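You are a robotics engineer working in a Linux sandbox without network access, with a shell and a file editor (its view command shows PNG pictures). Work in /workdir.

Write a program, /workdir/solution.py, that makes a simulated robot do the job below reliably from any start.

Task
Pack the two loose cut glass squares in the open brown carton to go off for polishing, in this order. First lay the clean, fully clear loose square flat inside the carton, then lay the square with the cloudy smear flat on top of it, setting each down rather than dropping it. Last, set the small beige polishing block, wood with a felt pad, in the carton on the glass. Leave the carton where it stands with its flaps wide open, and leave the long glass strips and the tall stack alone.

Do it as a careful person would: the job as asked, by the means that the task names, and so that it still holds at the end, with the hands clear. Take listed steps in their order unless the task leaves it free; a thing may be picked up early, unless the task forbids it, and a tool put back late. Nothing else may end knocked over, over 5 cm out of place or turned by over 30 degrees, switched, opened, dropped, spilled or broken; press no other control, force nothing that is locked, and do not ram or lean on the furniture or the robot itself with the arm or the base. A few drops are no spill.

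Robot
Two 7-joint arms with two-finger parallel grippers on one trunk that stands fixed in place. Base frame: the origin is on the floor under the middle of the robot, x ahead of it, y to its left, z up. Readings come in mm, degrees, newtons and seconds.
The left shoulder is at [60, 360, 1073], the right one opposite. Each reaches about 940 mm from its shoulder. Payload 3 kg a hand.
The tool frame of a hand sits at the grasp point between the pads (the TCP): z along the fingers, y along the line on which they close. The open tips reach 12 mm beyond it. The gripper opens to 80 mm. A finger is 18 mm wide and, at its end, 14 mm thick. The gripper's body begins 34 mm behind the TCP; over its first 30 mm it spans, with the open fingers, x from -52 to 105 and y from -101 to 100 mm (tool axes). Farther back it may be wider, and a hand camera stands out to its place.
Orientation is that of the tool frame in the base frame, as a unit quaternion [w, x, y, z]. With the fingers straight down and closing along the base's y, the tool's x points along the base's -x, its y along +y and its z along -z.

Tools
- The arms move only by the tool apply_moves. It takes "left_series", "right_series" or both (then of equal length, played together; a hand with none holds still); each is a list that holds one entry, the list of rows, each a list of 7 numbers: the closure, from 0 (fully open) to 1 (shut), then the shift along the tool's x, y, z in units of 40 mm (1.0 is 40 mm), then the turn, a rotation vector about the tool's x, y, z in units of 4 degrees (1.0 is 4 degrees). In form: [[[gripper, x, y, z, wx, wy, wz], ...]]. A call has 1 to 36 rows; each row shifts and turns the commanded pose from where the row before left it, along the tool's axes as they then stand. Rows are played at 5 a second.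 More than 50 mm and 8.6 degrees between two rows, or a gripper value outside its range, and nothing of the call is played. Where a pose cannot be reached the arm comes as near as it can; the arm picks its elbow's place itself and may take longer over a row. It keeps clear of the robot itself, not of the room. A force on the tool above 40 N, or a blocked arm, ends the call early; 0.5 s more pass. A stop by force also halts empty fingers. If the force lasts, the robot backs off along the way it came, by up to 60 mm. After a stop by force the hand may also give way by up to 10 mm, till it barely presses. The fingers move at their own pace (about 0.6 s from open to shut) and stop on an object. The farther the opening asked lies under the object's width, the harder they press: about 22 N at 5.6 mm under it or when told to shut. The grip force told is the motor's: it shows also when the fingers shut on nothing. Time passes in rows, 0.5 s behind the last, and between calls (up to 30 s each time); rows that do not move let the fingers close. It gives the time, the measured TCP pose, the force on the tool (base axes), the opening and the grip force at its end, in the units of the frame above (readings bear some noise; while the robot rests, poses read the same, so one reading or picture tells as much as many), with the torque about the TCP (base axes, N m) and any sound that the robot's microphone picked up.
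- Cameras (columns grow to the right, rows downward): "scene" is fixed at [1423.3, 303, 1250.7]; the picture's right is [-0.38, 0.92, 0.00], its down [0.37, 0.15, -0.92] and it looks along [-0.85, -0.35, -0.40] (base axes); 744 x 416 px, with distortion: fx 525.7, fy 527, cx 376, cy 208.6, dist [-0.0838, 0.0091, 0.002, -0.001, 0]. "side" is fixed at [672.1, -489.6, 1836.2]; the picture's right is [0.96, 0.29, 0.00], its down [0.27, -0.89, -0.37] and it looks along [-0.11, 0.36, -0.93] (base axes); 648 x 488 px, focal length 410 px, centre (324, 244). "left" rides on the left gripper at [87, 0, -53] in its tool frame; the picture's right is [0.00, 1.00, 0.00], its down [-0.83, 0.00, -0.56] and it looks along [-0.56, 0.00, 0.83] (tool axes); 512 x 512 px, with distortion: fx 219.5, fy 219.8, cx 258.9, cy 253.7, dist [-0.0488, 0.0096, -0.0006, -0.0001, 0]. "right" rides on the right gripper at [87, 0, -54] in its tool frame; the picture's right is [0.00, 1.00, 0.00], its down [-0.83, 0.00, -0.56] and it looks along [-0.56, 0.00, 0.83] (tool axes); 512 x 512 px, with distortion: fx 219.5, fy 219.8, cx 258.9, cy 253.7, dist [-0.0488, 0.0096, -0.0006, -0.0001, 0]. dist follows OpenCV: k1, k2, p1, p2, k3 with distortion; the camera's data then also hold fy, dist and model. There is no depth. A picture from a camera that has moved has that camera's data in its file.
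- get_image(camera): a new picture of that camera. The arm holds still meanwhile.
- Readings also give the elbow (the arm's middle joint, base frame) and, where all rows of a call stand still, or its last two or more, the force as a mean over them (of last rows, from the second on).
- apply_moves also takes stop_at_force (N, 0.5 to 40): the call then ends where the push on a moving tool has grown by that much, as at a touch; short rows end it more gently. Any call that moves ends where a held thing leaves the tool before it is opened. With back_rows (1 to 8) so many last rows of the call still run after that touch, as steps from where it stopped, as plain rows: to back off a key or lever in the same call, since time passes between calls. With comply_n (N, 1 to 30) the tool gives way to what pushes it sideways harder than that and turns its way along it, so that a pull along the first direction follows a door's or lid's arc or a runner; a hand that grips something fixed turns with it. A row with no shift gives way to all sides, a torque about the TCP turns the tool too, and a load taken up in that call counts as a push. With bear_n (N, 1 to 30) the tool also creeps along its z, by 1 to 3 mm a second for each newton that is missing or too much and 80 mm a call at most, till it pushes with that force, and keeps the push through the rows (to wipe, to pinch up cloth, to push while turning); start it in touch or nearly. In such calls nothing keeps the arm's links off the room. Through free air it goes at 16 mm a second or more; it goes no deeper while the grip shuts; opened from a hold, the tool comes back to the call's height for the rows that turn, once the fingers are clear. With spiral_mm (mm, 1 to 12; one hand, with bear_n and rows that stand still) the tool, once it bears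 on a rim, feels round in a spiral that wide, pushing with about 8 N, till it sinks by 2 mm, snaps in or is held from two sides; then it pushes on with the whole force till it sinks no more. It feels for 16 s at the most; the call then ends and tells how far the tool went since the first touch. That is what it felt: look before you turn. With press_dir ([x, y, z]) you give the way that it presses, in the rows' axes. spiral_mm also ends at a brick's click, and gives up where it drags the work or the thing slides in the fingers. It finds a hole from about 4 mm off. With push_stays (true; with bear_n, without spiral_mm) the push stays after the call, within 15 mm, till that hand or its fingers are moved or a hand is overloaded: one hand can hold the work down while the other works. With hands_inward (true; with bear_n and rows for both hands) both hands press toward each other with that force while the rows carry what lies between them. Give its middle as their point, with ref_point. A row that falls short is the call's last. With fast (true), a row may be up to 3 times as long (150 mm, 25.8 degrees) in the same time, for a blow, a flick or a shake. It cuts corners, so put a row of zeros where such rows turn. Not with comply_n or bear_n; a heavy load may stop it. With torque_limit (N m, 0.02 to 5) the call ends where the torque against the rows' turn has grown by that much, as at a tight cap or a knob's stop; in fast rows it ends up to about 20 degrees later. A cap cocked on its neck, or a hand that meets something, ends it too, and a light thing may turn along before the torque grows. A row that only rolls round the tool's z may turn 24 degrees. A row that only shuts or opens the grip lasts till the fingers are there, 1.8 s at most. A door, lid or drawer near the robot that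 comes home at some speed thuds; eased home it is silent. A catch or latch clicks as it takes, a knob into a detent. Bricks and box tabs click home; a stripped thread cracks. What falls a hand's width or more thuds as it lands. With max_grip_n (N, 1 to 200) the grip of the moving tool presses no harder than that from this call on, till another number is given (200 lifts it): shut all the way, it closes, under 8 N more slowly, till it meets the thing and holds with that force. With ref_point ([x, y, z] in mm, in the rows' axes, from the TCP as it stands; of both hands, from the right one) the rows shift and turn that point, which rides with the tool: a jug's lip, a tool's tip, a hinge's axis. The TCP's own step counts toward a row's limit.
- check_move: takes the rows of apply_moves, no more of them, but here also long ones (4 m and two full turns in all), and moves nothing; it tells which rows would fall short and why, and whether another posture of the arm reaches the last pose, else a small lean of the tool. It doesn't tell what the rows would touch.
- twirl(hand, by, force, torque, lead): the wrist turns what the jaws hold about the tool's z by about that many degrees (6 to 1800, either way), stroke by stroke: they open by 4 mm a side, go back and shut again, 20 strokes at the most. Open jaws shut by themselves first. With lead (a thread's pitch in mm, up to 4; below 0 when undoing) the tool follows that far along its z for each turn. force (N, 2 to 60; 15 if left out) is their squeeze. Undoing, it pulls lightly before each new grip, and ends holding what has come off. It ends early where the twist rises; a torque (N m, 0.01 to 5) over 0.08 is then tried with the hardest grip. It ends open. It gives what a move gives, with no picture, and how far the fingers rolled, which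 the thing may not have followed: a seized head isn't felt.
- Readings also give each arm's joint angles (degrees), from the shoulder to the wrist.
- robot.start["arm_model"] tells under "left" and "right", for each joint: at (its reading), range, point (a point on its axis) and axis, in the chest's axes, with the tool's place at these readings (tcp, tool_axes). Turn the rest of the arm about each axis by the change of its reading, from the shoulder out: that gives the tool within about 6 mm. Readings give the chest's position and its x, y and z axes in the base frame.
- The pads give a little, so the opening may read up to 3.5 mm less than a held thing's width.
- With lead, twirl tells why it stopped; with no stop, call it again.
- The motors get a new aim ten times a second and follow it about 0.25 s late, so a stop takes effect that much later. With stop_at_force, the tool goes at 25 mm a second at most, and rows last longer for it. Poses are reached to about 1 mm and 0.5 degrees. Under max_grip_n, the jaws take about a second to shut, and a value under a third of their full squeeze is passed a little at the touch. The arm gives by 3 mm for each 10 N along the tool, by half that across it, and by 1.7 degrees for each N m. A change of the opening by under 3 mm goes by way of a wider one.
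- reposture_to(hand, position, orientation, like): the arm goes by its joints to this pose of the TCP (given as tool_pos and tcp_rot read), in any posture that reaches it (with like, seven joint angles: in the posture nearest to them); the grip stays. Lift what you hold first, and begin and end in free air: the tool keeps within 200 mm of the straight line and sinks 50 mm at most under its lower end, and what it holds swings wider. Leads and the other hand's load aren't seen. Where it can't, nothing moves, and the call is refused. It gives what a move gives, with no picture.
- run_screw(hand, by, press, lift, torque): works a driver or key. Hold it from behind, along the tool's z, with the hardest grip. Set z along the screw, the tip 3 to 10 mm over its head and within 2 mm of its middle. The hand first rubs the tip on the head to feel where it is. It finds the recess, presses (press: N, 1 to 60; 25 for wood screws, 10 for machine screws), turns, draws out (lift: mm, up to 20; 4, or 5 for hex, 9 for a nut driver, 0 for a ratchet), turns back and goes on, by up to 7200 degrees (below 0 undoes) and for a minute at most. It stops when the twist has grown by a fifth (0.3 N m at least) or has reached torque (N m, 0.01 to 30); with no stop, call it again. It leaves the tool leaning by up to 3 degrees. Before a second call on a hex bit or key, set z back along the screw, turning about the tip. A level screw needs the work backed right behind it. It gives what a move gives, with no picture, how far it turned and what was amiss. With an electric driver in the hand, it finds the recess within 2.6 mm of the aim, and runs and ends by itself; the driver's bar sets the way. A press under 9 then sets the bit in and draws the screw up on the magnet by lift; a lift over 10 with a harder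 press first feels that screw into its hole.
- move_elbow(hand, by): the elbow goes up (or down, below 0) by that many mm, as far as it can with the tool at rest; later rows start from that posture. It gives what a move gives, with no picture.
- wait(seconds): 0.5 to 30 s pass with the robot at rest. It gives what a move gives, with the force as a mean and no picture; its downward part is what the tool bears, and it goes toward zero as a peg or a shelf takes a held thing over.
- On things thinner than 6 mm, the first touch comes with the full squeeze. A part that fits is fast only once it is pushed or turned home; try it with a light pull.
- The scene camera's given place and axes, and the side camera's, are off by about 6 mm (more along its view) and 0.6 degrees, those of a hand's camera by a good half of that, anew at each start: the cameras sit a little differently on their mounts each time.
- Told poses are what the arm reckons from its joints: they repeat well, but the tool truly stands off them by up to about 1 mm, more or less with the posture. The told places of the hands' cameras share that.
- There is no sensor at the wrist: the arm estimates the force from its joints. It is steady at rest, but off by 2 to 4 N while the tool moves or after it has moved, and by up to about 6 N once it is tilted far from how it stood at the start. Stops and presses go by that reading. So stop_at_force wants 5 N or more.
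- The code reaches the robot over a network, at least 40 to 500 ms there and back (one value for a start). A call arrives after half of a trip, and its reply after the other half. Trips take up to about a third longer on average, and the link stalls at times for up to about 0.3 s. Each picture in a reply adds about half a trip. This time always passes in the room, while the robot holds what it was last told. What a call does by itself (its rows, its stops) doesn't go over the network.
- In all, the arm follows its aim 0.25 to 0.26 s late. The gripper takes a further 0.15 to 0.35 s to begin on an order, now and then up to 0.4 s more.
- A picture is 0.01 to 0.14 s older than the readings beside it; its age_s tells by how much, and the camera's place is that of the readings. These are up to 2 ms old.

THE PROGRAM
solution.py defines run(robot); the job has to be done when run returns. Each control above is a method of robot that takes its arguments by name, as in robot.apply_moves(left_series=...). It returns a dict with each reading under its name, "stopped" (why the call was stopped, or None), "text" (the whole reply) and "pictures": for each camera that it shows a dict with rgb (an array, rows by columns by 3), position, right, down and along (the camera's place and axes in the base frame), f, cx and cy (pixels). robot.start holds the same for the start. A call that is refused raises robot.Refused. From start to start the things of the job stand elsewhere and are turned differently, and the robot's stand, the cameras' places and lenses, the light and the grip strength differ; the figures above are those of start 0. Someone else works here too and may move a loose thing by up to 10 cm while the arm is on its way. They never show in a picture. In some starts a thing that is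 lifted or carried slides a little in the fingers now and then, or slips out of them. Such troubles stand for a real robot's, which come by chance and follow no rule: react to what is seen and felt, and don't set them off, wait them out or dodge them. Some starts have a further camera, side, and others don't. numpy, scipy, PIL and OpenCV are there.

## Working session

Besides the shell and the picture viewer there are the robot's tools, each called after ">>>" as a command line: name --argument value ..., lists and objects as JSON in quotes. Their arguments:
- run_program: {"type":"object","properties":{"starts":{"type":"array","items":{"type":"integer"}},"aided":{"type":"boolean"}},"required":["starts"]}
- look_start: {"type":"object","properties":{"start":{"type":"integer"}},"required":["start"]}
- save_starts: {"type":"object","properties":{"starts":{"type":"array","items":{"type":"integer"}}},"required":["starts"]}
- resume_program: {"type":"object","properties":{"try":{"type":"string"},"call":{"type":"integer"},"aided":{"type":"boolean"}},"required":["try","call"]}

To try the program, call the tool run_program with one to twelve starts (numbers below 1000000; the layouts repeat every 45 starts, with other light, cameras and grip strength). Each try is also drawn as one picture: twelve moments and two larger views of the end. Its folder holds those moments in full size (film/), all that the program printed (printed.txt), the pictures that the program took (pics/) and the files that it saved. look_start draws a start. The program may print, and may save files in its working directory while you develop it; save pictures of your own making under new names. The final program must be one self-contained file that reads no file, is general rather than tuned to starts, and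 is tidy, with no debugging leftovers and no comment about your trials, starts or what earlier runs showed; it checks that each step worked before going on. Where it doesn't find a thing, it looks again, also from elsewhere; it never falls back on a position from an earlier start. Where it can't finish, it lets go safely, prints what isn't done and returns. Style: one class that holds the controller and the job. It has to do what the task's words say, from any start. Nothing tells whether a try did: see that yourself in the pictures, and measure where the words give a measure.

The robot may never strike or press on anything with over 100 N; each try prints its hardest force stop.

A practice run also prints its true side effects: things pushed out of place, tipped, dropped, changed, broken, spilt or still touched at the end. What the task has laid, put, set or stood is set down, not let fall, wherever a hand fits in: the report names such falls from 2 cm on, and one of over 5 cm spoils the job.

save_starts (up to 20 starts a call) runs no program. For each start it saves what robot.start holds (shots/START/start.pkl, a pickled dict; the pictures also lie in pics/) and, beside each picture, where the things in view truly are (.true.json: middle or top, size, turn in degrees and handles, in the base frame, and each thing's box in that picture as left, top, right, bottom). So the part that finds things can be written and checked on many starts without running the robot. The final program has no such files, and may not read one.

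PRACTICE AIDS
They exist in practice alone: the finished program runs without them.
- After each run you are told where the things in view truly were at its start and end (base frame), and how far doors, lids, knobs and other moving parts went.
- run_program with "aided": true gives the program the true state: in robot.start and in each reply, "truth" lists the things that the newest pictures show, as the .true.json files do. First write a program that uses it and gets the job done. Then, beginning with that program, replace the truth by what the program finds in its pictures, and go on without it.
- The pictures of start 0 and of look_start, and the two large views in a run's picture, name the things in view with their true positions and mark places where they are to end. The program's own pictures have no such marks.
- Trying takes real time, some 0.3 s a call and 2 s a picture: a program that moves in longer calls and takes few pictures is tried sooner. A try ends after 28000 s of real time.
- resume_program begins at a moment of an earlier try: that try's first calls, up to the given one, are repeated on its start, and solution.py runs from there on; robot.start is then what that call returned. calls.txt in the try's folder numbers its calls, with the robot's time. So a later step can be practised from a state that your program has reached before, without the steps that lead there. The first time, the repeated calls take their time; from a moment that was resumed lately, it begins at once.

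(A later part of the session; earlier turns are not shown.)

```bash
cd /workdir && sed -n 1,420p solution.py
```

```text
"""Packs the clear glass square, the smeared one and the polishing block into the open carton.

A square is too wide to span and too thin to pick off the table. So the right hand slides it
till it overhangs the table's edge, and the left hand pinches it there, stands it in the carton
against an end wall and lowers its upper edge on one finger. Lengths are in mm, angles in degrees.
A spot is (x, y, yaw) on the table, a pose is (position, axes), a box is (centre, axes, half sizes).
"""
from contextlib import suppress
from itertools import combinations, product

import cv2
import numpy as np
from scipy import ndimage
from scipy.optimize import least_squares
from scipy.spatial.transform import Rotation

HANDS = {'left': 1, 'right': -1}
ORDER = ('clear square', 'smeared square', 'block')
X, Y, Z = np.eye(3)
DOWN = np.diag([-1.0, 1.0, -1.0])
LEVEL = np.column_stack([Y, Z, X])      # fingers ahead, closing vertically, camera on the left

CORNERS = np.array(list(product((-1.0, 1.0), repeat=3)))
AREA = (380.0, 1120.0, -760.0, 760.0)   # what the arms can reach: x from, x to, y from, y to

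SIDE, PANE = 109.0, 5.0                 # a glass square
BLOCK = np.array([90.0, 55.0, 30.0])
CARTON = np.array([150.0, 134.0, 70.0])
STACK = np.array([112.0, 112.0, 176.0])
WALL, FLOOR, FLAP, FLAP_RISE = 5.0, 4.0, 66.5, 30.0

SPREAD = 22.0                           # the opening of fingers that slide a square
TIP = 12.0                              # the finger tips beyond the TCP
GAZE = np.array([-0.29, 0.0, 0.96])     # where a hand's camera has the freest view, in tool axes
FLANGE, WRIST, REACH = 207.0, 88.0, 714.0
ROLL_RANGE = (-201.0, 111.0)
PINCH_YAW = -10.0
PINCH_POSTURE = np.array([66.0, 30.0, 8.0, 122.0, -120.0, 79.0, 64.0])
OVERLOOKS = {'right': [(616, -197, 4, -50), (557, -300, 4, 0), (616, -453, 4, 50)],    # from the chest, and yaw
             'left': [(736, 197, 74, 50), (647, 330, 74, 0), (736, 463, 74, -50)]}


def turn(axis, degrees):
    """Rotation matrices about an axis, for one angle or an array of them."""
    vectors = np.radians(np.asarray(degrees, float))[..., None] * axis
    return Rotation.from_rotvec(vectors.reshape(-1, 3)).as_matrix().reshape(vectors.shape + (3,))


def apply(axes, vector):
    return np.einsum('...ij,...j->...i', axes, vector)


def vec(*parts):
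    return np.stack(np.broadcast_arrays(*parts), -1).astype(float)


def norm(vector):
    return np.linalg.norm(vector, axis=-1)


def wrap(degrees, period=360.0):
    return (degrees + period / 2) % period - period / 2


def heading(vector):
    return np.degrees(np.arctan2(vector[..., 1], vector[..., 0]))


def excess(value, limit):
    return np.maximum(0.0, value - limit)


def grid(area, step, height):
    return vec(np.arange(*area[:2], step)[:, None], np.arange(*area[2:], step), height)


def summit(three):
    """Where the parabola through three values peaks, from the middle one."""
    return (three[0] - three[2]) / (2 * (three[0] - 2 * three[1] + three[2]) - 1e-9)


def box(centre, size, axes=np.eye(3)):
    return np.asarray(centre, float), axes, np.asarray(size, float) / 2


def separation(first, second):
    """The widest gap between two boxes along a separating axis; below zero where they overlap."""
    (centre_a, axes_a, a), (centre_b, axes_b, b) = first, second
    R = np.swapaxes(axes_a, -1, -2) @ axes_b
    t = np.einsum('...ji,...j->...i', axes_a, centre_b - centre_a)
    A, n, m = np.abs(R), [1, 2, 0], [2, 0, 1]
    faces = np.maximum(np.abs(t) - a - A @ b, np.abs(np.einsum('...ij,...i->...j', R, t)) - b - a @ A)
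    edges = (np.abs(t[..., m, None] * R[..., n, :] - t[..., n, None] * R[..., m, :])
             - a[n, None] * A[..., m, :] - a[m, None] * A[..., n, :] - b[n] * A[..., m] - b[m] * A[..., n] - 1e-3)
    return np.maximum(faces.max(-1), (edges / np.sqrt(np.maximum(1 - R * R, 1e-8))).max((-1, -2)))


def clearance(position, axes, parts, obstacles):
    """The least gap, up to 25 mm, between obstacles and boxes that ride with an array of poses."""
    least = np.full(position.shape[:-1], 25.0)
    for offset, attitude, half in parts:
        centre, attitude = position + apply(axes, offset), axes @ attitude
        for other in obstacles:
            near = norm(excess(np.abs((centre - other[0]) @ other[1]), other[2])) - norm(half) < least
            if near.any():
                least[near] = np.minimum(least[near], separation((centre[near], attitude[near], half), other))
    return least


def probes(parts, reaches):
    """Points just inside and just outside the edges of boxes."""
    inside, outside = [], []
    for (centre, axes, half), reach, axis in product(parts, reaches, np.eye(3, dtype=bool)):
        if half[axis] > 2:
            signs = CORNERS[CORNERS[:, axis][:, 0] > 0] * ~axis
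            edges = (signs + np.linspace(-0.85, 0.85, 6)[:, None, None] * axis) * half
            inside.append(centre + (edges - signs * np.minimum(reach, half)) @ axes.T)
            outside.append(centre + (edges + signs * np.minimum(reach, half)) @ axes.T)
    return np.reshape(inside, (-1, 3)), np.reshape(outside, (-1, 3))


def carton_shape(thickness=2.0):
    """The carton's body and its two flaps, from the middle of its base."""
    parts = [box([0, 0, CARTON[2] / 2], CARTON)]
    for s in (1, -1):
        flap = turn(X, s * FLAP_RISE)
        parts.append(box([0, s * CARTON[1] / 2, CARTON[2]] + flap @ [0, s * FLAP / 2, 0], [CARTON[0], FLAP, thickness], flap))
    return parts


def square_grip(roll, lean, offset, bite):
    """The pose of a hand, in a square's frame, that pinches its near edge at an offset and bite deep."""
    axes = turn(Z, lean) @ LEVEL @ turn(Z, roll)
    return vec(-SIDE / 2, offset, 0) + np.asarray(bite)[..., None] * axes[..., 2], axes


def hand_boxes(opening):
    """Palm, camera, wrist and fingers in the tool frame."""
    parts = [box([0, 0, -40.5], [44, 194, 13]), box([0, 0, -61], [54, 202, 28]), box([0, 0, -94], [64, 202, 38]),
             box([-36, 0, -64], [32, 32, 40]), box([92, 0, -62], [36, 36, 40]), box([60, 0, -92], [70, 24, 30]),
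             box([0, 0, -190], [88, 88, 154])]
    for s in (1, -1):
        parts += [box(vec(0, s * (opening / 2 + 7), 3.5), [18, 14, 17]),
                  box(vec(0, s * (opening / 2 + 14.5), -16.8), [20, 12, 20], turn(X, 33 * s)),
                  box(vec(0, s * (opening / 2 + 18), -28), [21, 15, 12])]
    return parts


WOOD = [box([0, 0, 17.5], [89, 54, 21])]


def minimise(cost, bounds, size=40, rounds=35):
    """Differential evolution over a cost that takes one array for each parameter."""
    random = np.random.default_rng(0)
    low, high = np.array(bounds, float).T
    pool = random.uniform(low, high, (5 * size, len(low)))
    costs = cost(*pool.T)
    keep = np.argsort(costs)[:size]
    pool, costs = pool[keep], costs[keep]
    for _ in range(rounds):
        a, b = random.integers(size, size=(2, size))
        leader = np.argsort(costs)[random.integers(size // 5, size=size)]
        trial = pool + random.uniform(0.4, 0.9, (size, 1)) * (pool[leader] - pool + pool[a] - pool[b])
        trial = np.clip(np.where(random.random(pool.shape) < 0.9, trial, pool), low, high)
        trial_costs = cost(*trial.T)
        better = trial_costs < costs
        pool[better], costs[better] = trial[better], trial_costs[better]
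    return costs.min(), pool[costs.argmin()]



class Packer:
    """The controller and the job. A step that did not work raises a RuntimeError."""

    def __init__(self, robot):
        self.robot = robot
        self.readings = dict(robot.start)
        self.opening = {'left': 80.0, 'right': 80.0}
        self.chest = np.array(robot.start['chest position'])
        self.shoulder = {'left': self.chest + [60, 360, 0], 'right': self.chest + [60, -360, 0]}
        self.mount = {}
        self.balance = {'left': np.ones(3), 'right': np.ones(3)}
        self.top = self.edge = self.carton = self.block = self.stack = None
        self.squares = {}
        self.fixtures = []
        self.packed = []
        self.end = 0
        self.way_back = []

    # ------------------------------------------------------------------ moving

    def pose(self, hand):
        w, x, y, z = self.readings[hand + '_tcp_rot']
        return np.array(self.readings[hand + '_tool_pos'], float), Rotation.from_quat([x, y, z, w]).as_matrix()

    def call(self, control, **arguments):
        try:
            reply = getattr(self.robot, control)(**arguments)
        except self.robot.Refused as refusal:
            raise RuntimeError(f'{control} was refused: {refusal}')
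        self.readings.update(reply)
        return reply

    def follow(self, hand, way, step=40.0, spin=7.0, rest=0, **options):
        """Goes through (position, axes, opening) points, None meaning unchanged. Tells whether a touch ended it."""
        position, axes = self.pose(hand)
        rows, poses = [], []
        for goal, goal_axes, opening in list(way) + [(None, None, None)] * rest:
            shift = np.zeros(3) if goal is None else goal - position
            twist = np.zeros(3) if goal_axes is None else Rotation.from_matrix(axes.T @ goal_axes).as_rotvec()
            self.opening[hand] = self.opening[hand] if opening is None else float(opening)
            count = max(1, int(np.ceil(max(norm(shift) / step, np.degrees(norm(twist)) / spin))))
            for _ in range(count):
                rows.append(np.r_[1 - self.opening[hand] / 80, shift @ axes / count / 40, np.degrees(twist / count / 4)].tolist())
                position, axes = position + shift / count, axes @ Rotation.from_rotvec(twist / count).as_matrix()
                poses.append((position, axes))
        for first in range(0, len(rows), 36):
            stopped = self.call('apply_moves', **{hand + '_series': [rows[first:first + 36]]}, **options)['stopped']
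            if stopped and 'stop_at_force' in options:
                return True
            if stopped:
                raise RuntimeError(f'the {hand} arm was {stopped}')
            (position, axes), (reached, attitude) = poses[:first + 36][-1], self.pose(hand)
            if norm(reached - position) > 15 or Rotation.from_matrix(attitude.T @ axes).magnitude() > 0.1:
                raise RuntimeError(f'the {hand} hand fell short of {position.round()}')
        return False

    def move(self, hand, position=None, axes=None, opening=None, **options):
        return self.follow(hand, [(position, axes, opening)], **options)

    def shift(self, hand, by, **options):
        return self.move(hand, self.pose(hand)[0] + by, **options)

    def reposture(self, hand, position, axes, like):
        x, y, z, w = Rotation.from_matrix(axes).as_quat().tolist()
        reply = self.call('reposture_to', hand=hand, position=position.tolist(), orientation=[w, x, y, z], like=list(like))
        if reply['stopped']:
            raise RuntimeError(f'the {hand} arm was {reply["stopped"]}')

    def stretch(self, hand, position, axes):
        """How far the wrist must be from the shoulder for these poses, and the last joint's angle there."""
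        offset = np.einsum('...ji,...j->...i', axes, self.shoulder[hand] - position) * [1, HANDS[hand], 1] + FLANGE * Z
        middle = np.mean(ROLL_RANGE)
        roll = np.clip(wrap(heading(offset) - middle) + middle, *ROLL_RANGE)
        return norm(offset - WRIST * apply(turn(Z, roll), X)), roll

    def drawn_in(self, hand, position, axes, slack):
        """Positions near these that are within reach, with some slack."""
        inward = (self.shoulder[hand] - position) * [1, 1, 0]
        return position + inward * (1.1 * excess(self.stretch(hand, position, axes)[0], REACH - slack) / norm(inward))[..., None]

    def wound_yaw(self, hand, position, axes, last_joint=None):
        """A hand's yaw, counted on past a half turn as its last joint winds up."""
        last_joint = self.stretch(hand, position, axes)[1] if last_joint is None else last_joint
        yaw = HANDS[hand] * last_joint + heading(position - self.shoulder[hand])
        return yaw + wrap(heading(axes[:, 1]) - 90 - yaw)

    def swing(self, hand, position, axes, opening=None):
        """Takes a hand high over the table to a pose, turning the way that its last joint allows."""
        height = self.chest[2] if self.top is None else self.top + (250 if hand == 'left' else 140)
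        ends, way = [], []
        for point, attitude, last_joint in (*self.pose(hand), self.readings[hand + '_joint angles'][6]), (position, axes, None):
            yaw = self.wound_yaw(hand, point, attitude, last_joint)
            lean = Rotation.from_matrix(turn(Z, -yaw) @ attitude @ DOWN).as_rotvec()
            ends.append(np.r_[point[:2], max(point[2], height), yaw, lean])
        for stage in np.linspace(*ends, 2 + int(abs(ends[1][3] - ends[0][3]) / 25)):
            attitude = turn(Z, stage[3]) @ Rotation.from_rotvec(stage[4:]).as_matrix() @ DOWN
            way.append((self.drawn_in(hand, stage[:3], attitude, 30), attitude, None))
        self.follow(hand, way + [(position, axes, opening)], spin=8.4, rest=1)

    def park(self, hand):
        """Takes a hand to its own side, by its joints if the straight way is barred."""
        position = self.chest + [500, 365 * HANDS[hand] - 155, 20]
        try:
            self.swing(hand, position, DOWN, 80)
        except RuntimeError:
            self.reposture(hand, position, DOWN, self.robot.start[hand + '_joint angles'])
    # ------------------------------------------------------------------ planning

    def on_table(self, spot, size):
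        return box([spot[0], spot[1], self.top + size[2] / 2], size, turn(Z, spot[2]))

    def carton_boxes(self, spot):
        """Walls and flaps."""
        base, axes = np.array([spot[0], spot[1], self.top]), turn(Z, spot[2])
        length, width, height = CARTON
        parts = []
        for s in (1, -1):
            flap = axes @ turn(X, s * FLAP_RISE)
            parts += [box(base + axes @ [s * (length - WALL) / 2, 0, height / 2], [WALL, width, height], axes),
                      box(base + axes @ [0, s * (width - WALL) / 2, height / 2], [length, WALL, height], axes),
                      box(base + axes @ [0, s * width / 2, height] + flap @ [0, s * FLAP / 2, 0],
                          [length + 1, FLAP + 1, 6], flap)]
        return parts

    def obstacles(self, with_block=True):
        table = box([self.edge + 1000, 0, self.top - 50], [2000, 3000, 100])
        block = [self.on_table(self.block, BLOCK)] if with_block else []
        return [table] + self.carton_boxes(self.carton) + self.fixtures + block

    def laying_way(self, yaw, roll, lean, offset, bite, steep, slope, last, opening, short):
        """Hand poses and openings that bring a square into the carton and lay it down.

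        The square's foot points along yaw and comes to stand against the far wall (or short of it),
        steep degrees from flat. The fingers hold its upper edge as in square_grip. They open, and the
        edge rides on the lower pad, whose pitch goes to slope, till the square is last degrees from
        flat. The first three poses are above the carton, just inside it and standing on its floor.
        """
        lean, offset, bite, steep, slope, last, opening, short = (
            np.asarray(value, float)[..., None] for value in (lean, offset, bite, steep, slope, last, opening, short))
        t = np.r_[0, 0, 0, np.linspace(0, 1, 9)]
        pinched = np.arange(len(t)) < 3
        rise, back, flatter = (np.r_[a, b, np.zeros(len(t) - 2)] for a, b in ((80, 30), (25, 10), (12, 0)))
        released = steep - np.degrees((opening - PANE) / 2 / SIDE)
        tilt = np.radians(np.where(pinched, steep - flatter, released + (last - released) * t))
        pitch = turn(Y, steep - flatter + (slope - steep) * np.minimum(1, 1.6 * t))
        gap = np.where(pinched, PANE, opening)
        along_pad = -bite * np.maximum(0, 1 - 4 * t) + 9 * t ** 3
        foot = CARTON[0] / 2 - WALL - PANE * np.sin(tilt) - back - short * (1 - t)
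        upper_edge = vec(foot - SIDE * np.cos(tilt), offset, rise + SIDE * np.sin(tilt))
        axes = pitch @ turn(Z, lean) @ LEVEL @ turn(Z, roll)
        position = upper_edge + pitch[..., 2] * gap[..., None] / 2 - axes[..., 2] * along_pad[..., None]
        floor = np.r_[self.carton[:2], self.top + FLOOR + PANE * len(self.packed)]
        return floor + position @ turn(Z, yaw).T, turn(Z, yaw) @ axes, gap

    def plan_laying(self, yaws, rolls, grip=None):
        """The cost and the parameters of laying_way that let the square go lowest, with the hand clear and in reach."""
        obstacles, plans = self.obstacles(), []
        bounds = [(-35, 35), (-38, 38), (5, 14)] if grip is None else [(value, value) for value in grip]
        bounds += [(45, 75), (45, 64), (20, 44), (14, 60), (0, 10)]
        for yaw, roll in product(yaws, rolls):
            def cost(*values):
                lean, offset, bite, steep, slope, last, opening, short = values
                position, axes, gap = self.laying_way(yaw, roll, *values)
                room = clearance(position, axes, hand_boxes(gap), obstacles).min(-1)
                stretch, last_joint = self.stretch('left', position, axes)
                unwound = np.abs(last_joint[:, 0] + 45 + roll / 2)
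                total = (last + 5 * excess(2.5, room) + 3 * excess(stretch.max(-1), REACH) + 0.5 * short
                         + 0.03 * excess(stretch.max(-1), 690) + 0.3 * excess(slope, 60) + 0.05 * np.abs(steep - 68)
                         + 0.02 * np.abs(opening - 45) + roll / 120 + 0.01 * excess(unwound, 60)
                         + 20 * (roll > 0) * (last_joint[:, 0] > -120))
                if grip is None:
                    held = square_grip(roll, lean, offset, bite)
                    palm = clearance(*held, hand_boxes(0)[:6], [box([0, 0, 0], [SIDE, SIDE, PANE])])
                    on_table = -apply(turn(Z, PINCH_YAW - lean), held[0])[:, 0] - TIP - 9
                    total += (0.05 * np.abs(lean) + 0.05 * np.abs(offset) + 0.3 * (14 - bite) + excess(6, palm)
                              + excess(18, on_table))
                return total
            value, found = minimise(cost, bounds, rounds=45 if grip is None else 25)
            plans.append((value, (yaw, roll, *found)))
        value, best = min(plans)
        return value, dict(zip('yaw roll lean offset bite steep slope last opening short'.split(), best))

    def pinch_pose(self, spot, plan):
        """The left hand's pose that takes the square at this spot, from the side that is nearest to the planned one."""
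        yaw = PINCH_YAW - plan['lean']
        attitude = turn(Z, yaw + wrap(spot[2] - yaw, 90))
        position, axes = square_grip(plan['roll'], plan['lean'], plan['offset'], plan['bite'])
        return np.r_[spot[:2], self.top + PANE / 2] + attitude @ position, attitude @ axes

    def pinch_room(self, spot, plan):
        """How far ahead of this spot a square could lie for the pinch, and how well the forearm would then clear the trunk."""
        position, axes = self.pinch_pose(spot, plan)
        spare = self.edge - position[0] - TIP * axes[0, 2] - 9 * abs(axes[0, 0]) - 8
        wrist = position + spare * X - (FLANGE + 50) * axes[:, 2] - self.chest
        return spare, wrist[1] + 1.1 * wrist[0] + 20

    def plan_slide(self, name, plan):
        """Spots along which to slide a square next: first, turning on the move, to before the edge, then straight over it."""
        start = self.squares[name]
        others = [self.on_table(spot, [SIDE, SIDE, PANE]) for other, spot in self.squares.items() if other != name]
        twist = wrap(PINCH_YAW - plan['lean'] - start[2], 90)
        t = np.linspace(0, 1, 7)[:, None]

        def room_along(points, yaws):
            return clearance(vec(points[..., 0], points[..., 1], self.top + 20), turn(Z, yaws),
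                             [box([0, 0, 0], [SIDE, SIDE, 140])], others + self.fixtures)

        spare, trunk_room = self.pinch_room(start, plan)
        limit = start[1] + 20 - self.pinch_room(start + twist * Z, plan)[1]
        if abs(twist) < 9 and -340 < start[1] < -105 and spare > -120 and trunk_room > 0:
            straight = start + t * X * (spare + 2 * np.sign(spare))
            room = room_along(straight, straight[:, 2])
            if -4 < spare < start[0] - self.edge - 8 and spare < 7:
                return None
            if room.min() > min(3, room[0] - 1):
                return straight

        def way(twist, via_x, via_y, gate_y):
            via, gate = vec(via_x, via_y)[..., None, :], vec(self.edge + 80, gate_y)[..., None, :]
            points = np.concatenate([start[:2] + t * (via - start[:2]), via + t[1:] * (gate - via)], -2)
            run = np.cumsum(norm(np.diff(points, axis=-2, prepend=points[..., :1, :])), -1)
            return points, start[2] + twist * np.minimum(1, run / (0.9 * run[..., -1:] + 1e-6)), run

        plans = []
        for twist in (twist, twist - np.copysign(90, twist)):
            def cost(*where):
                points, yaws, run = way(twist, *where)
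                room = room_along(points, yaws)
                exit_room = room_along(points[:, -1] - [62, 0], yaws[:, -1])
                inside = points[..., 0] - np.abs(turn(Z, yaws)[..., 0, :]).sum(-1) * SIDE / 2 - self.edge
                return (run[:, -1] + 30 * excess(np.minimum(20, room[:, :1] + 0.15 * run), room).max(-1)
                        + 10 * excess(np.minimum(10, inside[:, :1] + 0.7 * run), inside).max(-1) + 30 * excess(20, exit_room)
                        + 5 * excess(3 * abs(twist), run[:, -1]) + 0.5 * np.abs(where[2] + 200) + abs(twist)
                        + excess(-270, where[2]) + 8 * excess(limit, where[2]))
            value, found = minimise(cost, [(self.edge + 80, self.edge + 260), (-480, -80), (-330, -115)], rounds=25)
            plans.append((value, np.column_stack(way(twist, *found)[:2])))
        return min(plans, key=lambda entry: entry[0])[1]

    def plan_touch(self, way):
        """Hand poses in which both finger tips draw a square along a way. Tips set on edge run more smoothly than flat ones."""
        attitudes = turn(Z, 1.12 * (way[:, 2] - way[-1, 2]))
        steps = np.diff(way, axis=0) * [1, 1, 0] + 1e-6
        obstacles = self.obstacles()

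        def poses(yaw, pitch, ahead):
            axes = attitudes @ (turn(Z, yaw) @ turn(Y, pitch) @ DOWN)[..., None, :, :]
            touch = vec(way[:, 0], way[:, 1], self.top + PANE) + apply(attitudes, vec(ahead, 0, 0)[..., None, :])
            return touch - apply(axes, vec(-9 * np.sign(axes[..., 2, 0]), 0, TIP)), axes
```

```bash
cd /workdir && sed -n 420,800p solution.py
```

```text
        def cost(yaw, pitch, ahead):
            position, axes = poses(yaw, pitch, ahead)
            lengthwise = ((steps * axes[:, 1:, :, 1]).sum(-1) ** 2 / norm(steps)).sum(-1) / norm(steps).sum()
            stretch, last_joint = self.stretch('right', position, axes)
            return (5 * lengthwise + 0.03 * np.abs(yaw) + 0.4 * np.abs(pitch - 14) + 2 * excess(10, np.abs(pitch))
                    + 0.2 * (10 - ahead) + 3 * excess(self.edge + 20, way[:, 0].min() + ahead)
                    + 3 * excess(stretch.max(-1), REACH - 8) + excess(np.abs(last_joint + 45).max(-1), 140)
                    + 3 * excess(12, clearance(position, axes, hand_boxes(SPREAD)[:7], obstacles).min(-1)))
        return poses(*minimise(cost, [(-130, 190), (-30, 40), (-25, 10)], 30, 30)[1])

    def carrying_way(self, stations, load, opening):
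        """Hand poses through stations of a held thing's pose, each raised as far as it takes to stay clear.

        A station is (x, y, z, yaw, pitch); load is the thing's box in the tool frame.
        """
        offset, attitude, _ = load
        steps = [np.linspace(a, b, int(max(norm((b - a)[:3]) / 25, norm((b - a)[3:]) / 6)) + 2)[1:]
                 for a, b in zip(stations, stations[1:])]
        steps = np.concatenate(steps)
        axes = turn(Z, steps[:, 3]) @ turn(Y, steps[:, 4]) @ attitude.T
        index, rises = np.arange(len(steps)), np.arange(20)
        choices = np.repeat(axes[:, None], len(rises), 1)
        positions = self.drawn_in('left', (steps[:, :3] - axes @ offset)[:, None] + 10 * rises[:, None] * Z, choices, 4)
        room = clearance(positions, choices, hand_boxes(opening) + [load], self.obstacles(with_block=opening == PANE))
        needed = np.where(room < 18, np.minimum(rises + 1, rises[-1]), 0).max(-1)
        rise = (needed - 2 * excess(np.abs(index - index[:, None]), 1)).max(-1).astype(int)
        return [(*pose, None) for pose in zip(positions[index, rise], axes)]

    def square_carry(self, plan):
        """Hand poses that take the pinched square from the table's edge to above the carton."""
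        position, axes = self.pose('left')
        offset, attitude = square_grip(plan['roll'], plan['lean'], plan['offset'], plan['bite'])
        load = box(-offset @ attitude, [SIDE + 20, SIDE + 10, PANE], attitude.T)
        goal, goal_axes, _ = self.laying_way(**plan)
        yaw = self.stretch('left', goal[0], goal_axes[0])[1] + 90 + plan['roll'] + heading(goal[0] - self.shoulder['left'])
        yaw += wrap(plan['yaw'] - yaw)
        pitch = plan['steep'] - 12
        end = np.r_[goal[0] + goal_axes[0] @ load[0], yaw, pitch]
        lifted = np.r_[position + axes @ load[0] + 22 * Z, heading(axes @ attitude[0]), 0]
        tipped = lifted + [25, 0, 25, 0, 22]
        middle = np.r_[tipped[0] + 30, -60, self.top + 75, (2 * lifted[3] + yaw) / 3 if plan['roll'] else lifted[3], pitch]
        return [(position + rise * Z, axes, None) for rise in (0, 22)] + self.carrying_way([lifted, tipped, middle, end], load, PANE)

    def block_carry(self, plan, lift):
        """Hand poses that take the gripped block up a lift of hand poses, and on to above the carton."""
        offset, attitude = self.block_grip(*plan[:3])
        load = box(-offset @ attitude, BLOCK + 6, attitude.T)
        goal, goal_axes, *_ = self.setting_way(*plan)
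        stations = [np.r_[position + axes @ load[0], self.wound_yaw('left', position, axes), tip]
                    for position, axes, tip in ((lift[0][-1], lift[1][-1], 0), (goal[-1], goal_axes[-1], plan[6]))]
        return ([(*pose, None) for pose in zip(*lift)] + self.carrying_way(stations, load, BLOCK[1])
                + [(goal[-1], goal_axes[-1], None)])

    def block_grip(self, along, depth, pitch):
        """The hand's pose in the block's frame."""
        return vec(along, 0, BLOCK[2] / 2 - depth), turn(Y, pitch) @ DOWN

    def picking_way(self, spot, grip, end):
        """Hand poses from the grip on the block upward; end (0 or 180) tells which way round it is taken."""
        axes = turn(Z, spot[..., 2] + end)
        position = vec(spot[..., 0], spot[..., 1], self.top + BLOCK[2] / 2) + apply(axes, grip[0])
        position = position[..., None, :] + np.array([0, 30, 60, 100])[:, None] * Z
        return position, np.broadcast_to((axes @ grip[1])[..., None, :, :], position.shape + (3,))

    def picking_cost(self, spot, grip, end, margin=7):
        position, axes = self.picking_way(spot, grip, end)
        obstacles = self.obstacles(with_block=False)[1:]
        room = clearance(position, axes, hand_boxes(78), obstacles).min(-1)
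        column = clearance(vec(spot[:, 0], spot[:, 1], self.top + 80), turn(Z, spot[:, 2]),
                           [box([0, 0, 0], [BLOCK[0], BLOCK[1], 100])], obstacles)
        stretch, last_joint = self.stretch('left', position[..., :2, :], axes[..., :2, :, :])
        return (3 * excess(margin, np.minimum(room, column)) + 3 * excess(stretch.max(-1), REACH + 5 - margin)
                + 0.1 * excess(np.abs(last_joint[..., 0] + 45), 120))

    def setting_way(self, along, depth, pitch, ahead, aside, yaw, tip, rock, back_x, back_y):
        """Hand poses from the block touching the glass upward, the block's poses there, and how far it then settles."""
        carton = turn(Z, self.carton[2] + self.end)
        attitude = carton @ turn(Z, yaw) @ turn(Y, tip) @ turn(X, rock)
        height = np.abs(attitude[..., 2, :]) @ BLOCK / 2
        centre = np.r_[self.carton[:2], self.top + FLOOR + 2 * PANE] + apply(carton, vec(ahead, aside, height))
        centre = centre[..., None, :] + np.array([0, 0.3, 0.6, 1])[:, None] * vec(back_x, back_y, 80)[..., None, :]
        attitude = np.broadcast_to(attitude[..., None, :, :], centre.shape + (3,))
        offset, axes = self.block_grip(along, depth, pitch)
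        return (centre + apply(attitude, offset[..., None, :]), attitude @ axes[..., None, :, :],
                centre, attitude, height - BLOCK[2] / 2)

    def plan_setting(self, spot=None, grip=None):
        """The parameters of setting_way that leave the block least to settle. With spot, it must be pickable there."""
        obstacles = self.obstacles(with_block=False) + [self.on_table(self.carton, [140, 124, FLOOR + 2 * PANE])]

        def cost(*values):
            along, depth, pitch, ahead, aside, _, _, rock, back_x, back_y = values
            position, axes, centre, attitude, settle = self.setting_way(*values)
            room = np.minimum(clearance(position, axes, hand_boxes(BLOCK[1] + 9), obstacles),
                              clearance(centre, attitude, [box([0, 0, 0], BLOCK)], obstacles[1:-1]) - 1.5).min(-1)
            stretch, last_joint = self.stretch('left', position, axes)
            offset, grip_axes = self.block_grip(along, depth, pitch)
            palm = clearance(offset, grip_axes, hand_boxes(0)[:5], [box([0, 0, 0], BLOCK), box(-59 * Z, [600, 600, 100])])
            total = (settle + 5 * excess(3, np.minimum(room, palm)) + 3 * excess(stretch.max(-1), REACH)
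                     + 0.03 * excess(stretch.max(-1), 690) + 1.2 * excess(8, depth) + 0.03 * np.abs(pitch)
                     + 0.1 * np.abs(along) + 0.2 * np.abs(rock) + 0.03 * np.hypot(ahead - 8, aside)
                     + 0.02 * np.hypot(back_x, back_y) + 0.02 * excess(np.abs(last_joint[:, 0] + 45), 100))
            if spot is not None:
                total += np.minimum(*(self.picking_cost(np.tile(spot, (len(along), 1)), (offset, grip_axes), end)
                                      for end in (0, 180)))
            return total

        held = [(-32, 32), (1, 12), (-35, 50)] if grip is None else [(value, value) for value in grip]
        rest = [(-32, 32), (-12, 12), (-50, 20), (-40, 40)]
        return min((minimise(cost, held + [(-18, 30), (-25, 25), (yaw - 35, yaw + 35)] + rest, 50, 80)
                    for yaw in range(30, 360, 60)), key=lambda entry: entry[0])

    def plan_block_slide(self, grip):
        """Hand positions, attitude and opening with which to draw the block to where this grip can take it.

        Both finger tips press on it; where there is no room for that, one finger of the open, tilted hand does.
        """
        obstacles = self.obstacles(with_block=False)
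        centre, attitude, _ = self.on_table(self.block, BLOCK)
        t = np.linspace(0, 1, 7)[:, None]

        def way(opening, along, across, yaw, pitch, roll, via_x, via_y, end_x, end_y):
            via, end = vec(via_x, via_y, 0)[..., None, :], vec(end_x, end_y, 0)[..., None, :]
            shifts = np.concatenate([t * via, via + t[1:] * end], -2)
            axes = turn(Z, yaw) @ turn(X, roll) @ turn(Y, pitch) @ DOWN
            lowest = -np.tanh(40 * axes[..., 2, :]) * vec(9, opening / 2 + 14, TIP)
            position = centre + apply(attitude, vec(along, across, BLOCK[2] / 2)) - apply(axes, lowest)
            return position[..., None, :] + shifts, axes, shifts

        def cost(opening, along, across, yaw, pitch, roll, *legs):
            position, axes, shifts = way(opening, along, across, yaw, pitch, roll, *legs)
            position = np.concatenate([position, position[:, :1] + 50 * Z], 1)
            axes = np.broadcast_to(axes[:, None], position.shape + (3,))
            room = clearance(position, axes, hand_boxes(opening[0]), obstacles)
            lane = clearance(centre + shifts, np.broadcast_to(attitude, shifts.shape + (3,)),
                             [box([0, 0, 0], BLOCK)], obstacles[1:])
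            stretch, last_joint = self.stretch('left', position, axes)
            picking = np.minimum(*(self.picking_cost(self.block + shifts[:, -1], grip, end, 18) for end in (0, 180)))
            return (0.3 * picking + 3 * excess(6, room.min(-1)) + 0.3 * excess(20, room).mean(-1)
                    + 3 * excess(np.minimum(20, lane[:, :1] + 0.2 * norm(shifts)), lane).max(-1)
                    + 3 * excess(stretch.max(-1), REACH) + excess(self.edge + 80, centre[0] + shifts[..., 0]).max(-1)
                    + 0.02 * (np.hypot(*legs[:2]) + np.hypot(*legs[2:])) + 0.05 * np.hypot(pitch, roll)
                    + 0.1 * np.hypot(along, across) + opening / 20 + 0.02 * excess(np.abs(last_joint[:, 0] + 45), 80))

        touches, plans = [], []
        for opening, rolls, across in ((10, (0, 0), (0, 0)), (80, (4, 35), (-14, 14)), (80, (-35, -4), (-14, 14))):
            for yaw in (0, 90, 180, 270):
                bounds = np.array([(opening,) * 2, (-33, 33), across, (yaw - 50, yaw + 50), (-45, 50), rolls])
                touches.append((*minimise(cost, [*bounds] + [(0, 0)] * 4, 30, 30), bounds))
        for _, found, bounds in sorted(touches, key=lambda entry: entry[0])[:4]:
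            near = np.clip(found[:6, None] + [-8, 8], bounds[:, :1], bounds[:, 1:])
            plans.append(minimise(cost, [*near] + [(-200, 60), (-180, 180)] * 2, 50, 60))
        value, found = min(plans, key=lambda entry: entry[0])
        position, axes, _ = way(*found)
        return position[::6], axes, found[0]

    # ------------------------------------------------------------------ cameras

    def look(self, hand):
        picture = self.call('get_image', camera=hand)['pictures'][hand]
        position, axes = self.pose(hand)
        told = np.column_stack([picture['right'], picture['down'], picture['along']])
        self.mount.setdefault(hand, ((picture['position'] - position) @ axes, axes.T @ told))
        return self.with_maps(dict(picture, hand=hand, pose=(position, axes), opening=self.readings[hand + '_opening']))

    def with_maps(self, view):
        """Adds the maps that things are found in. Most are blank where the hand itself shows."""
        red, green, blue = cv2.split((view['rgb'] * self.balance[view['hand']]).astype(np.float32) + 6)
        grey = (red + green + blue) / 3
        teal, yellow = (green - red) / grey, (green - blue) / grey
        shown = np.ones_like(grey)
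        shown[int(0.77 * len(grey)):] = np.nan
        self.blank(view, shown, hand_boxes(view['opening'])[-6:], *view['pose'], 4)
        return dict(view, whole=np.log(grey), green=np.clip(teal / 0.25, 0, 1), band=green - red,
                    grey=np.log(grey) * shown, teal=teal * shown, yellow=yellow * shown,
                    brown=np.clip(np.minimum((yellow - teal) / 0.5, yellow / 0.2), 0, 1) * shown)

    def blank(self, view, values, parts, position, axes, margin):
        for centre, attitude, half in parts:
            corners = self.project(view, position + (centre + CORNERS * (half + margin) @ attitude.T) @ axes.T)
            cv2.fillConvexPoly(values, cv2.convexHull(corners.astype(np.int32)), np.nan)

    def camera(self, view):
        (position, axes), (offset, attitude) = view['pose'], self.mount[view['hand']]
        return position + axes @ offset, axes @ attitude

    def project(self, view, points):
        position, axes = self.camera(view)
        local = ((points - position) @ axes).astype(np.float32)
        x, y = np.clip(np.moveaxis(local[..., :2] / np.maximum(local[..., 2:], 1e-3), -1, 0), -3, 3)
        k1, k2, p1, p2, k3 = map(float, view.get('dist', [0] * 5))
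        r = x * x + y * y
        gain = 1 + r * (k1 + r * (k2 + r * k3)) + 2 * p1 * y + 2 * p2 * x
        return np.stack([view['f'] * (x * gain + p2 * r) + view['cx'],
                         view.get('fy', view['f']) * (y * gain + p1 * r) + view['cy']], -1)

    def sample(self, view, name, points):
        """A map's values where these points show; not a number where they don't."""
        pixels = self.project(view, points)
        rows = pixels.reshape(len(pixels), -1, 2)
        return cv2.remap(view[name], rows, None, cv2.INTER_LINEAR, borderValue=np.nan).reshape(pixels.shape[:-1])

    def texture(self, view, points):
        """The fine pattern of brightness at a grid of points, with even contrast."""
        values = self.sample(view, 'grey', points)
        detail = cv2.GaussianBlur(values, (7, 7), 0.8) - cv2.blur(np.nan_to_num(values), (7, 7))
        return detail / np.sqrt(cv2.GaussianBlur(np.nan_to_num(detail) ** 2, None, 4) + 1e-5)

    def match_texture(self, views):
        """For pairs of views, the rays (in camera axes) that meet at the same bits of the table."""
        points = grid(AREA, 1.5, self.top)
        matches = []
        for (a, first), (b, second) in combinations([(view, self.texture(view, points)) for view in views], 2):
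            pairs = []
            for i, j in product(*(range(30, size - 30, 24) for size in first.shape)):
                patch, field = first[i - 18:i + 19, j - 18:j + 19], second[i - 28:i + 29, j - 28:j + 29]
                if np.isnan(patch).any() or np.isnan(field).any():
                    continue
                scores = cv2.matchTemplate(field, patch, cv2.TM_CCOEFF_NORMED)
                u, v = np.unravel_index(scores.argmax(), scores.shape)
                if scores[u, v] > 0.4 and 0 < min(u, v) and max(u, v) < 20:
                    offset = [u + summit(scores[u - 1:u + 2, v]) - 10, v + summit(scores[u, v - 1:v + 2]) - 10, 0]
                    pairs.append([points[i, j], points[i, j] + 1.5 * np.array(offset)])
            if pairs:
                matches.append([(view, (seen - self.camera(view)[0]) @ self.camera(view)[1])
                                for view, seen in zip((a, b), np.swapaxes(pairs, 0, 1))])
        return matches

    def place_camera(self, view):
        """Finds where a camera sits from the outer edges and the tips of its open hand's dark pads."""
        sides, ones = np.array([[1], [-1]]), np.ones(8)
        edges = np.concatenate([vec(9, 48.9 * sides, np.linspace(-3, 6, 8)), vec(9, sides * np.linspace(42.5, 47, 8), 8.9)])
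        outward = np.concatenate([vec(0, sides * ones, 0), vec(0, 0 * sides, ones)])
        position, axes = view['pose']

        def cost(*shift):
            points = edges - vec(*shift)[:, None, None]
            return sum(-np.sign(reach) * self.sample(view, 'whole', position + (points + reach * outward) @ axes.T).mean((1, 2))
                       for reach in (-1.4, -0.6, 0.6, 1.4))
        return minimise(cost, [(-11, 11)] * 3, 60, 40)[1]

    def calibrate(self, views):
        """Finds the table's height, as the level at which the views agree, and how the cameras sit on their mounts."""
        def agreement(height):
            textures = [self.texture(view, grid(AREA, 5, height)) for view in views]
            return sum(np.nansum(a * b) for a, b in combinations(textures, 2))

        def adopt(values):
            self.top = values[6]
            for hand, twist in zip(HANDS, values[:6].reshape(2, 3)):
                self.mount[hand] = self.mount[hand][0], before[hand][1] @ Rotation.from_rotvec(np.radians(twist)).as_matrix()

        def misfit(values):
            adopt(values)
            parts = [values[:6]]
            for pair in matches:
                ends = []
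                for view, rays in pair:
                    position, axes = self.camera(view)
                    rays = rays @ axes.T
                    ends.append(position + rays * (self.top - position[2]) / rays[:, 2:])
                parts.append((ends[0] - ends[1])[:, :2].ravel())
            return np.concatenate(parts)

        for first in (True, False):
            for hand in HANDS:
                shift = np.median([self.place_camera(view) for view in views if view['hand'] == hand], 0)
                self.mount[hand] = self.mount[hand][0] + shift, self.mount[hand][1]
            if first:
                self.top = max(self.shoulder['left'][2] - np.arange(150, 450, 5.0), key=agreement)
            before, matches = dict(self.mount), self.match_texture(views)
            if sum(len(pair[0][1]) for pair in matches) < 100:
                raise RuntimeError('the table was not found')
            adopt(least_squares(misfit, np.r_[np.zeros(6), self.top], loss='soft_l1', f_scale=0.8).x)
        for hand in HANDS:
            tints = np.array([[view[name][::4, ::4] for view in views if view['hand'] == hand] for name in ('teal', 'yellow')])
            teal, yellow = np.median(tints[:, np.abs(tints).max(0) < 0.12], -1)
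            self.balance[hand] = self.balance[hand] * [1 + teal, 1, 1 + yellow]

    def contrast(self, views, name, parts, position, axes, reaches):
        """How sharply a map falls off across the edges of boxes at an array of poses, less what is missing inside."""
        inside, outside = (position[:, None] + points @ np.swapaxes(axes, 1, 2) for points in probes(parts, reaches))
        total = 0
        for view in views:
            within, beyond = self.sample(view, name, inside), self.sample(view, name, outside)
            total += np.nan_to_num(within - beyond).mean(-1) - 0.3 * np.nan_to_num(1 - within).mean(-1)
        return total / len(views)

    def fit_spot(self, views, name, parts, guess, shift, twist):
        """The spot near a guess at which boxes match a map best, and the score of that match."""
        for reaches, spread in (([4, 10], [shift, shift, twist]), ([1, 2.5], [6, 6, 6])):
            score, guess = minimise(lambda x, y, yaw: -self.contrast(views, name, parts, vec(x, y, self.top), turn(Z, yaw), reaches),
                                    np.column_stack([guess - spread, guess + spread]), 30, 22)
        return guess, -score

    def densest(self, views, name, height, size):
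        """The place on the table above which most views show most of a map."""
        points = grid((self.edge + 20, *AREA[1:]), 5, self.top + height)
        layers = np.array([self.sample(view, name, points) for view in views])
        votes = (np.nan_to_num(layers) - 2 * np.nan_to_num(1 - layers)).sum(0)
        votes = cv2.GaussianBlur(np.maximum(votes, 0), None, size / 5)
        return np.r_[points.reshape(-1, 3)[votes.argmax(), :2], 0]

    def without(self, views, parts, spot):
        """The views, blank where a thing stands in the way."""
        for view in views:
            shown = np.ones_like(view['grey'])
            self.blank(view, shown, parts, np.r_[spot[:2], self.top], turn(Z, spot[2]), 3)
            yield {**view, **{name: view[name] * shown for name in ('grey', 'teal', 'yellow', 'brown')}}

    def plan_view(self, views, name, points):
        """A map at a grid of points, the nearest views counting most."""
        values = np.array([self.sample(view, name, points) for view in views])
        weights = np.array([(300 / norm(points - self.camera(view)[0])) ** 2 for view in views]) * np.isfinite(values)
        return ((np.nan_to_num(values) * weights).sum(0) / (weights.sum(0) + 1e-9)).astype(np.float32)

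    def find_edge(self, views):
        """The table's near edge is the sharpest change of colour ahead of the robot."""
        points = grid((AREA[0], 700, -450, 450), 1, self.top)
        profile = np.median(self.plan_view(views, 'teal', points), 1)
        return points[2 + np.abs(profile[4:] - profile[:-4]).argmax(), 0, 0]

    def square_candidates(self, views, area):
        """Spots where four green lines form a square and end at its corners, with the strength of the faintest."""
        step = SIDE / 72
        points = grid(area, step, self.top + PANE / 2)
        teal = self.plan_view(views, 'teal', points)
        size = int(np.hypot(*teal.shape)) + 100
        best, best_yaw = np.zeros_like(teal), np.zeros_like(teal)
        for yaw in np.arange(0, 90, 2.0):
            warp = cv2.getRotationMatrix2D((teal.shape[1] / 2, teal.shape[0] / 2), -yaw, 1)
            warp[:, 2] += (size - np.array(teal.shape[::-1])) / 2
            turned = cv2.warpAffine(teal, warp, (size, size))
            sides = []
            for axis in (0, 1):
                lines = ndimage.uniform_filter1d(turned, 21, axis)
                ridge = np.clip(lines - np.maximum(np.roll(lines, 3, 1 - axis), np.roll(lines, -3, 1 - axis)), -0.01, 0.04)
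                line, near = (ndimage.maximum_filter1d(ridge, width, 1 - axis) for width in (3, 9))
                side = ((line + np.roll(line, 21, axis) + np.roll(line, -21, axis)) / 3
                        - 0.8 * np.maximum(np.roll(near, 52, axis), np.roll(near, -52, axis)))
                sides += [np.roll(side, across, 1 - axis) for across in (36, -36)]
            score = (np.sum(sides, 0) - np.max(sides, 0)) / 3
            score = cv2.warpAffine(score, warp, teal.shape[::-1], flags=cv2.WARP_INVERSE_MAP | cv2.INTER_LINEAR)
            best_yaw[score > best] = yaw
            best = np.maximum(best, score)
        peaks = np.argwhere((best == ndimage.maximum_filter(best, 61)) & (best > 0.002))
        return sorted(((best[i, j], np.r_[points[i, j, :2], best_yaw[i, j]]) for i, j in peaks), key=lambda entry: -entry[0])

    def fit_square(self, view, guess, spread=(5, 5, 4)):
        """The spot near a guess at which a square's green outline shows best, and how well its sides show, the faintest first."""
        outward = apply(turn(Z, [0, 90, 180, 270]), X)[:, None]
        outline = outward * SIDE / 2 + np.cross(Z, outward) * np.linspace(-48, 48, 17)[:, None] + Z * PANE / 2

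        def sides(x, y, yaw):
            total = 0
            for reach in (1.2, 3.5):
                on, out, within = (self.sample(view, 'teal', vec(x, y, self.top)[:, None, None]
                                               + apply(turn(Z, yaw)[:, None, None], outline + shift * outward))
                                   for shift in (0, reach, -reach))
                total += np.clip(np.nan_to_num(on - (out + within) / 2), -0.05, 0.15).mean(-1)
            return total / 2
        _, spot = minimise(lambda *where: -np.sqrt(np.maximum(sides(*where), 0) + 0.002).sum(-1),
                           np.column_stack([guess - spread, guess + spread]), 24, 20)
        return spot, np.sort(sides(*spot[:, None])[0])

    def runs_on(self, view, spot):
        """Whether green lines run on past two corners of a square, as they do at the end of a scored strip."""
        outward = apply(turn(Z, spot[2] + 90 * np.arange(4)), X)[:, None, None, None]
        along = np.array([1, -1])[:, None, None, None] * (SIDE / 2 + np.linspace(10, 70, 20))[:, None, None]
        points = np.cross(Z, outward) * along + outward * (SIDE / 2 + np.arange(-9, 10))[:, None]
        teal = self.sample(view, 'teal', np.r_[spot[:2], self.top + PANE / 2] + points)
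        ridges = np.nan_to_num(teal[..., 3:-3] - np.maximum(teal[..., 6:], teal[..., :-6]))
        return np.sum(np.median(ridges, -2).max(-1) > 0.02) >= 2

    def square_name(self, view, spot):
        """Tells the squares apart by how much paler and yellower the middle is than the rim; None if they don't both show."""
        ring = apply(turn(Z, spot[2] + np.arange(0, 360, 10.0)), X)
        square = ring / np.abs(ring @ turn(Z, spot[2])).max(-1, keepdims=True)
        points = np.r_[spot[:2], self.top + PANE] + np.array([8 * ring, 16 * ring, 44 * square, 48 * square])
        paler, yellower = (np.median(self.sample(view, name, points).reshape(2, -1), -1) @ [1, -1] for name in ('grey', 'yellow'))
```

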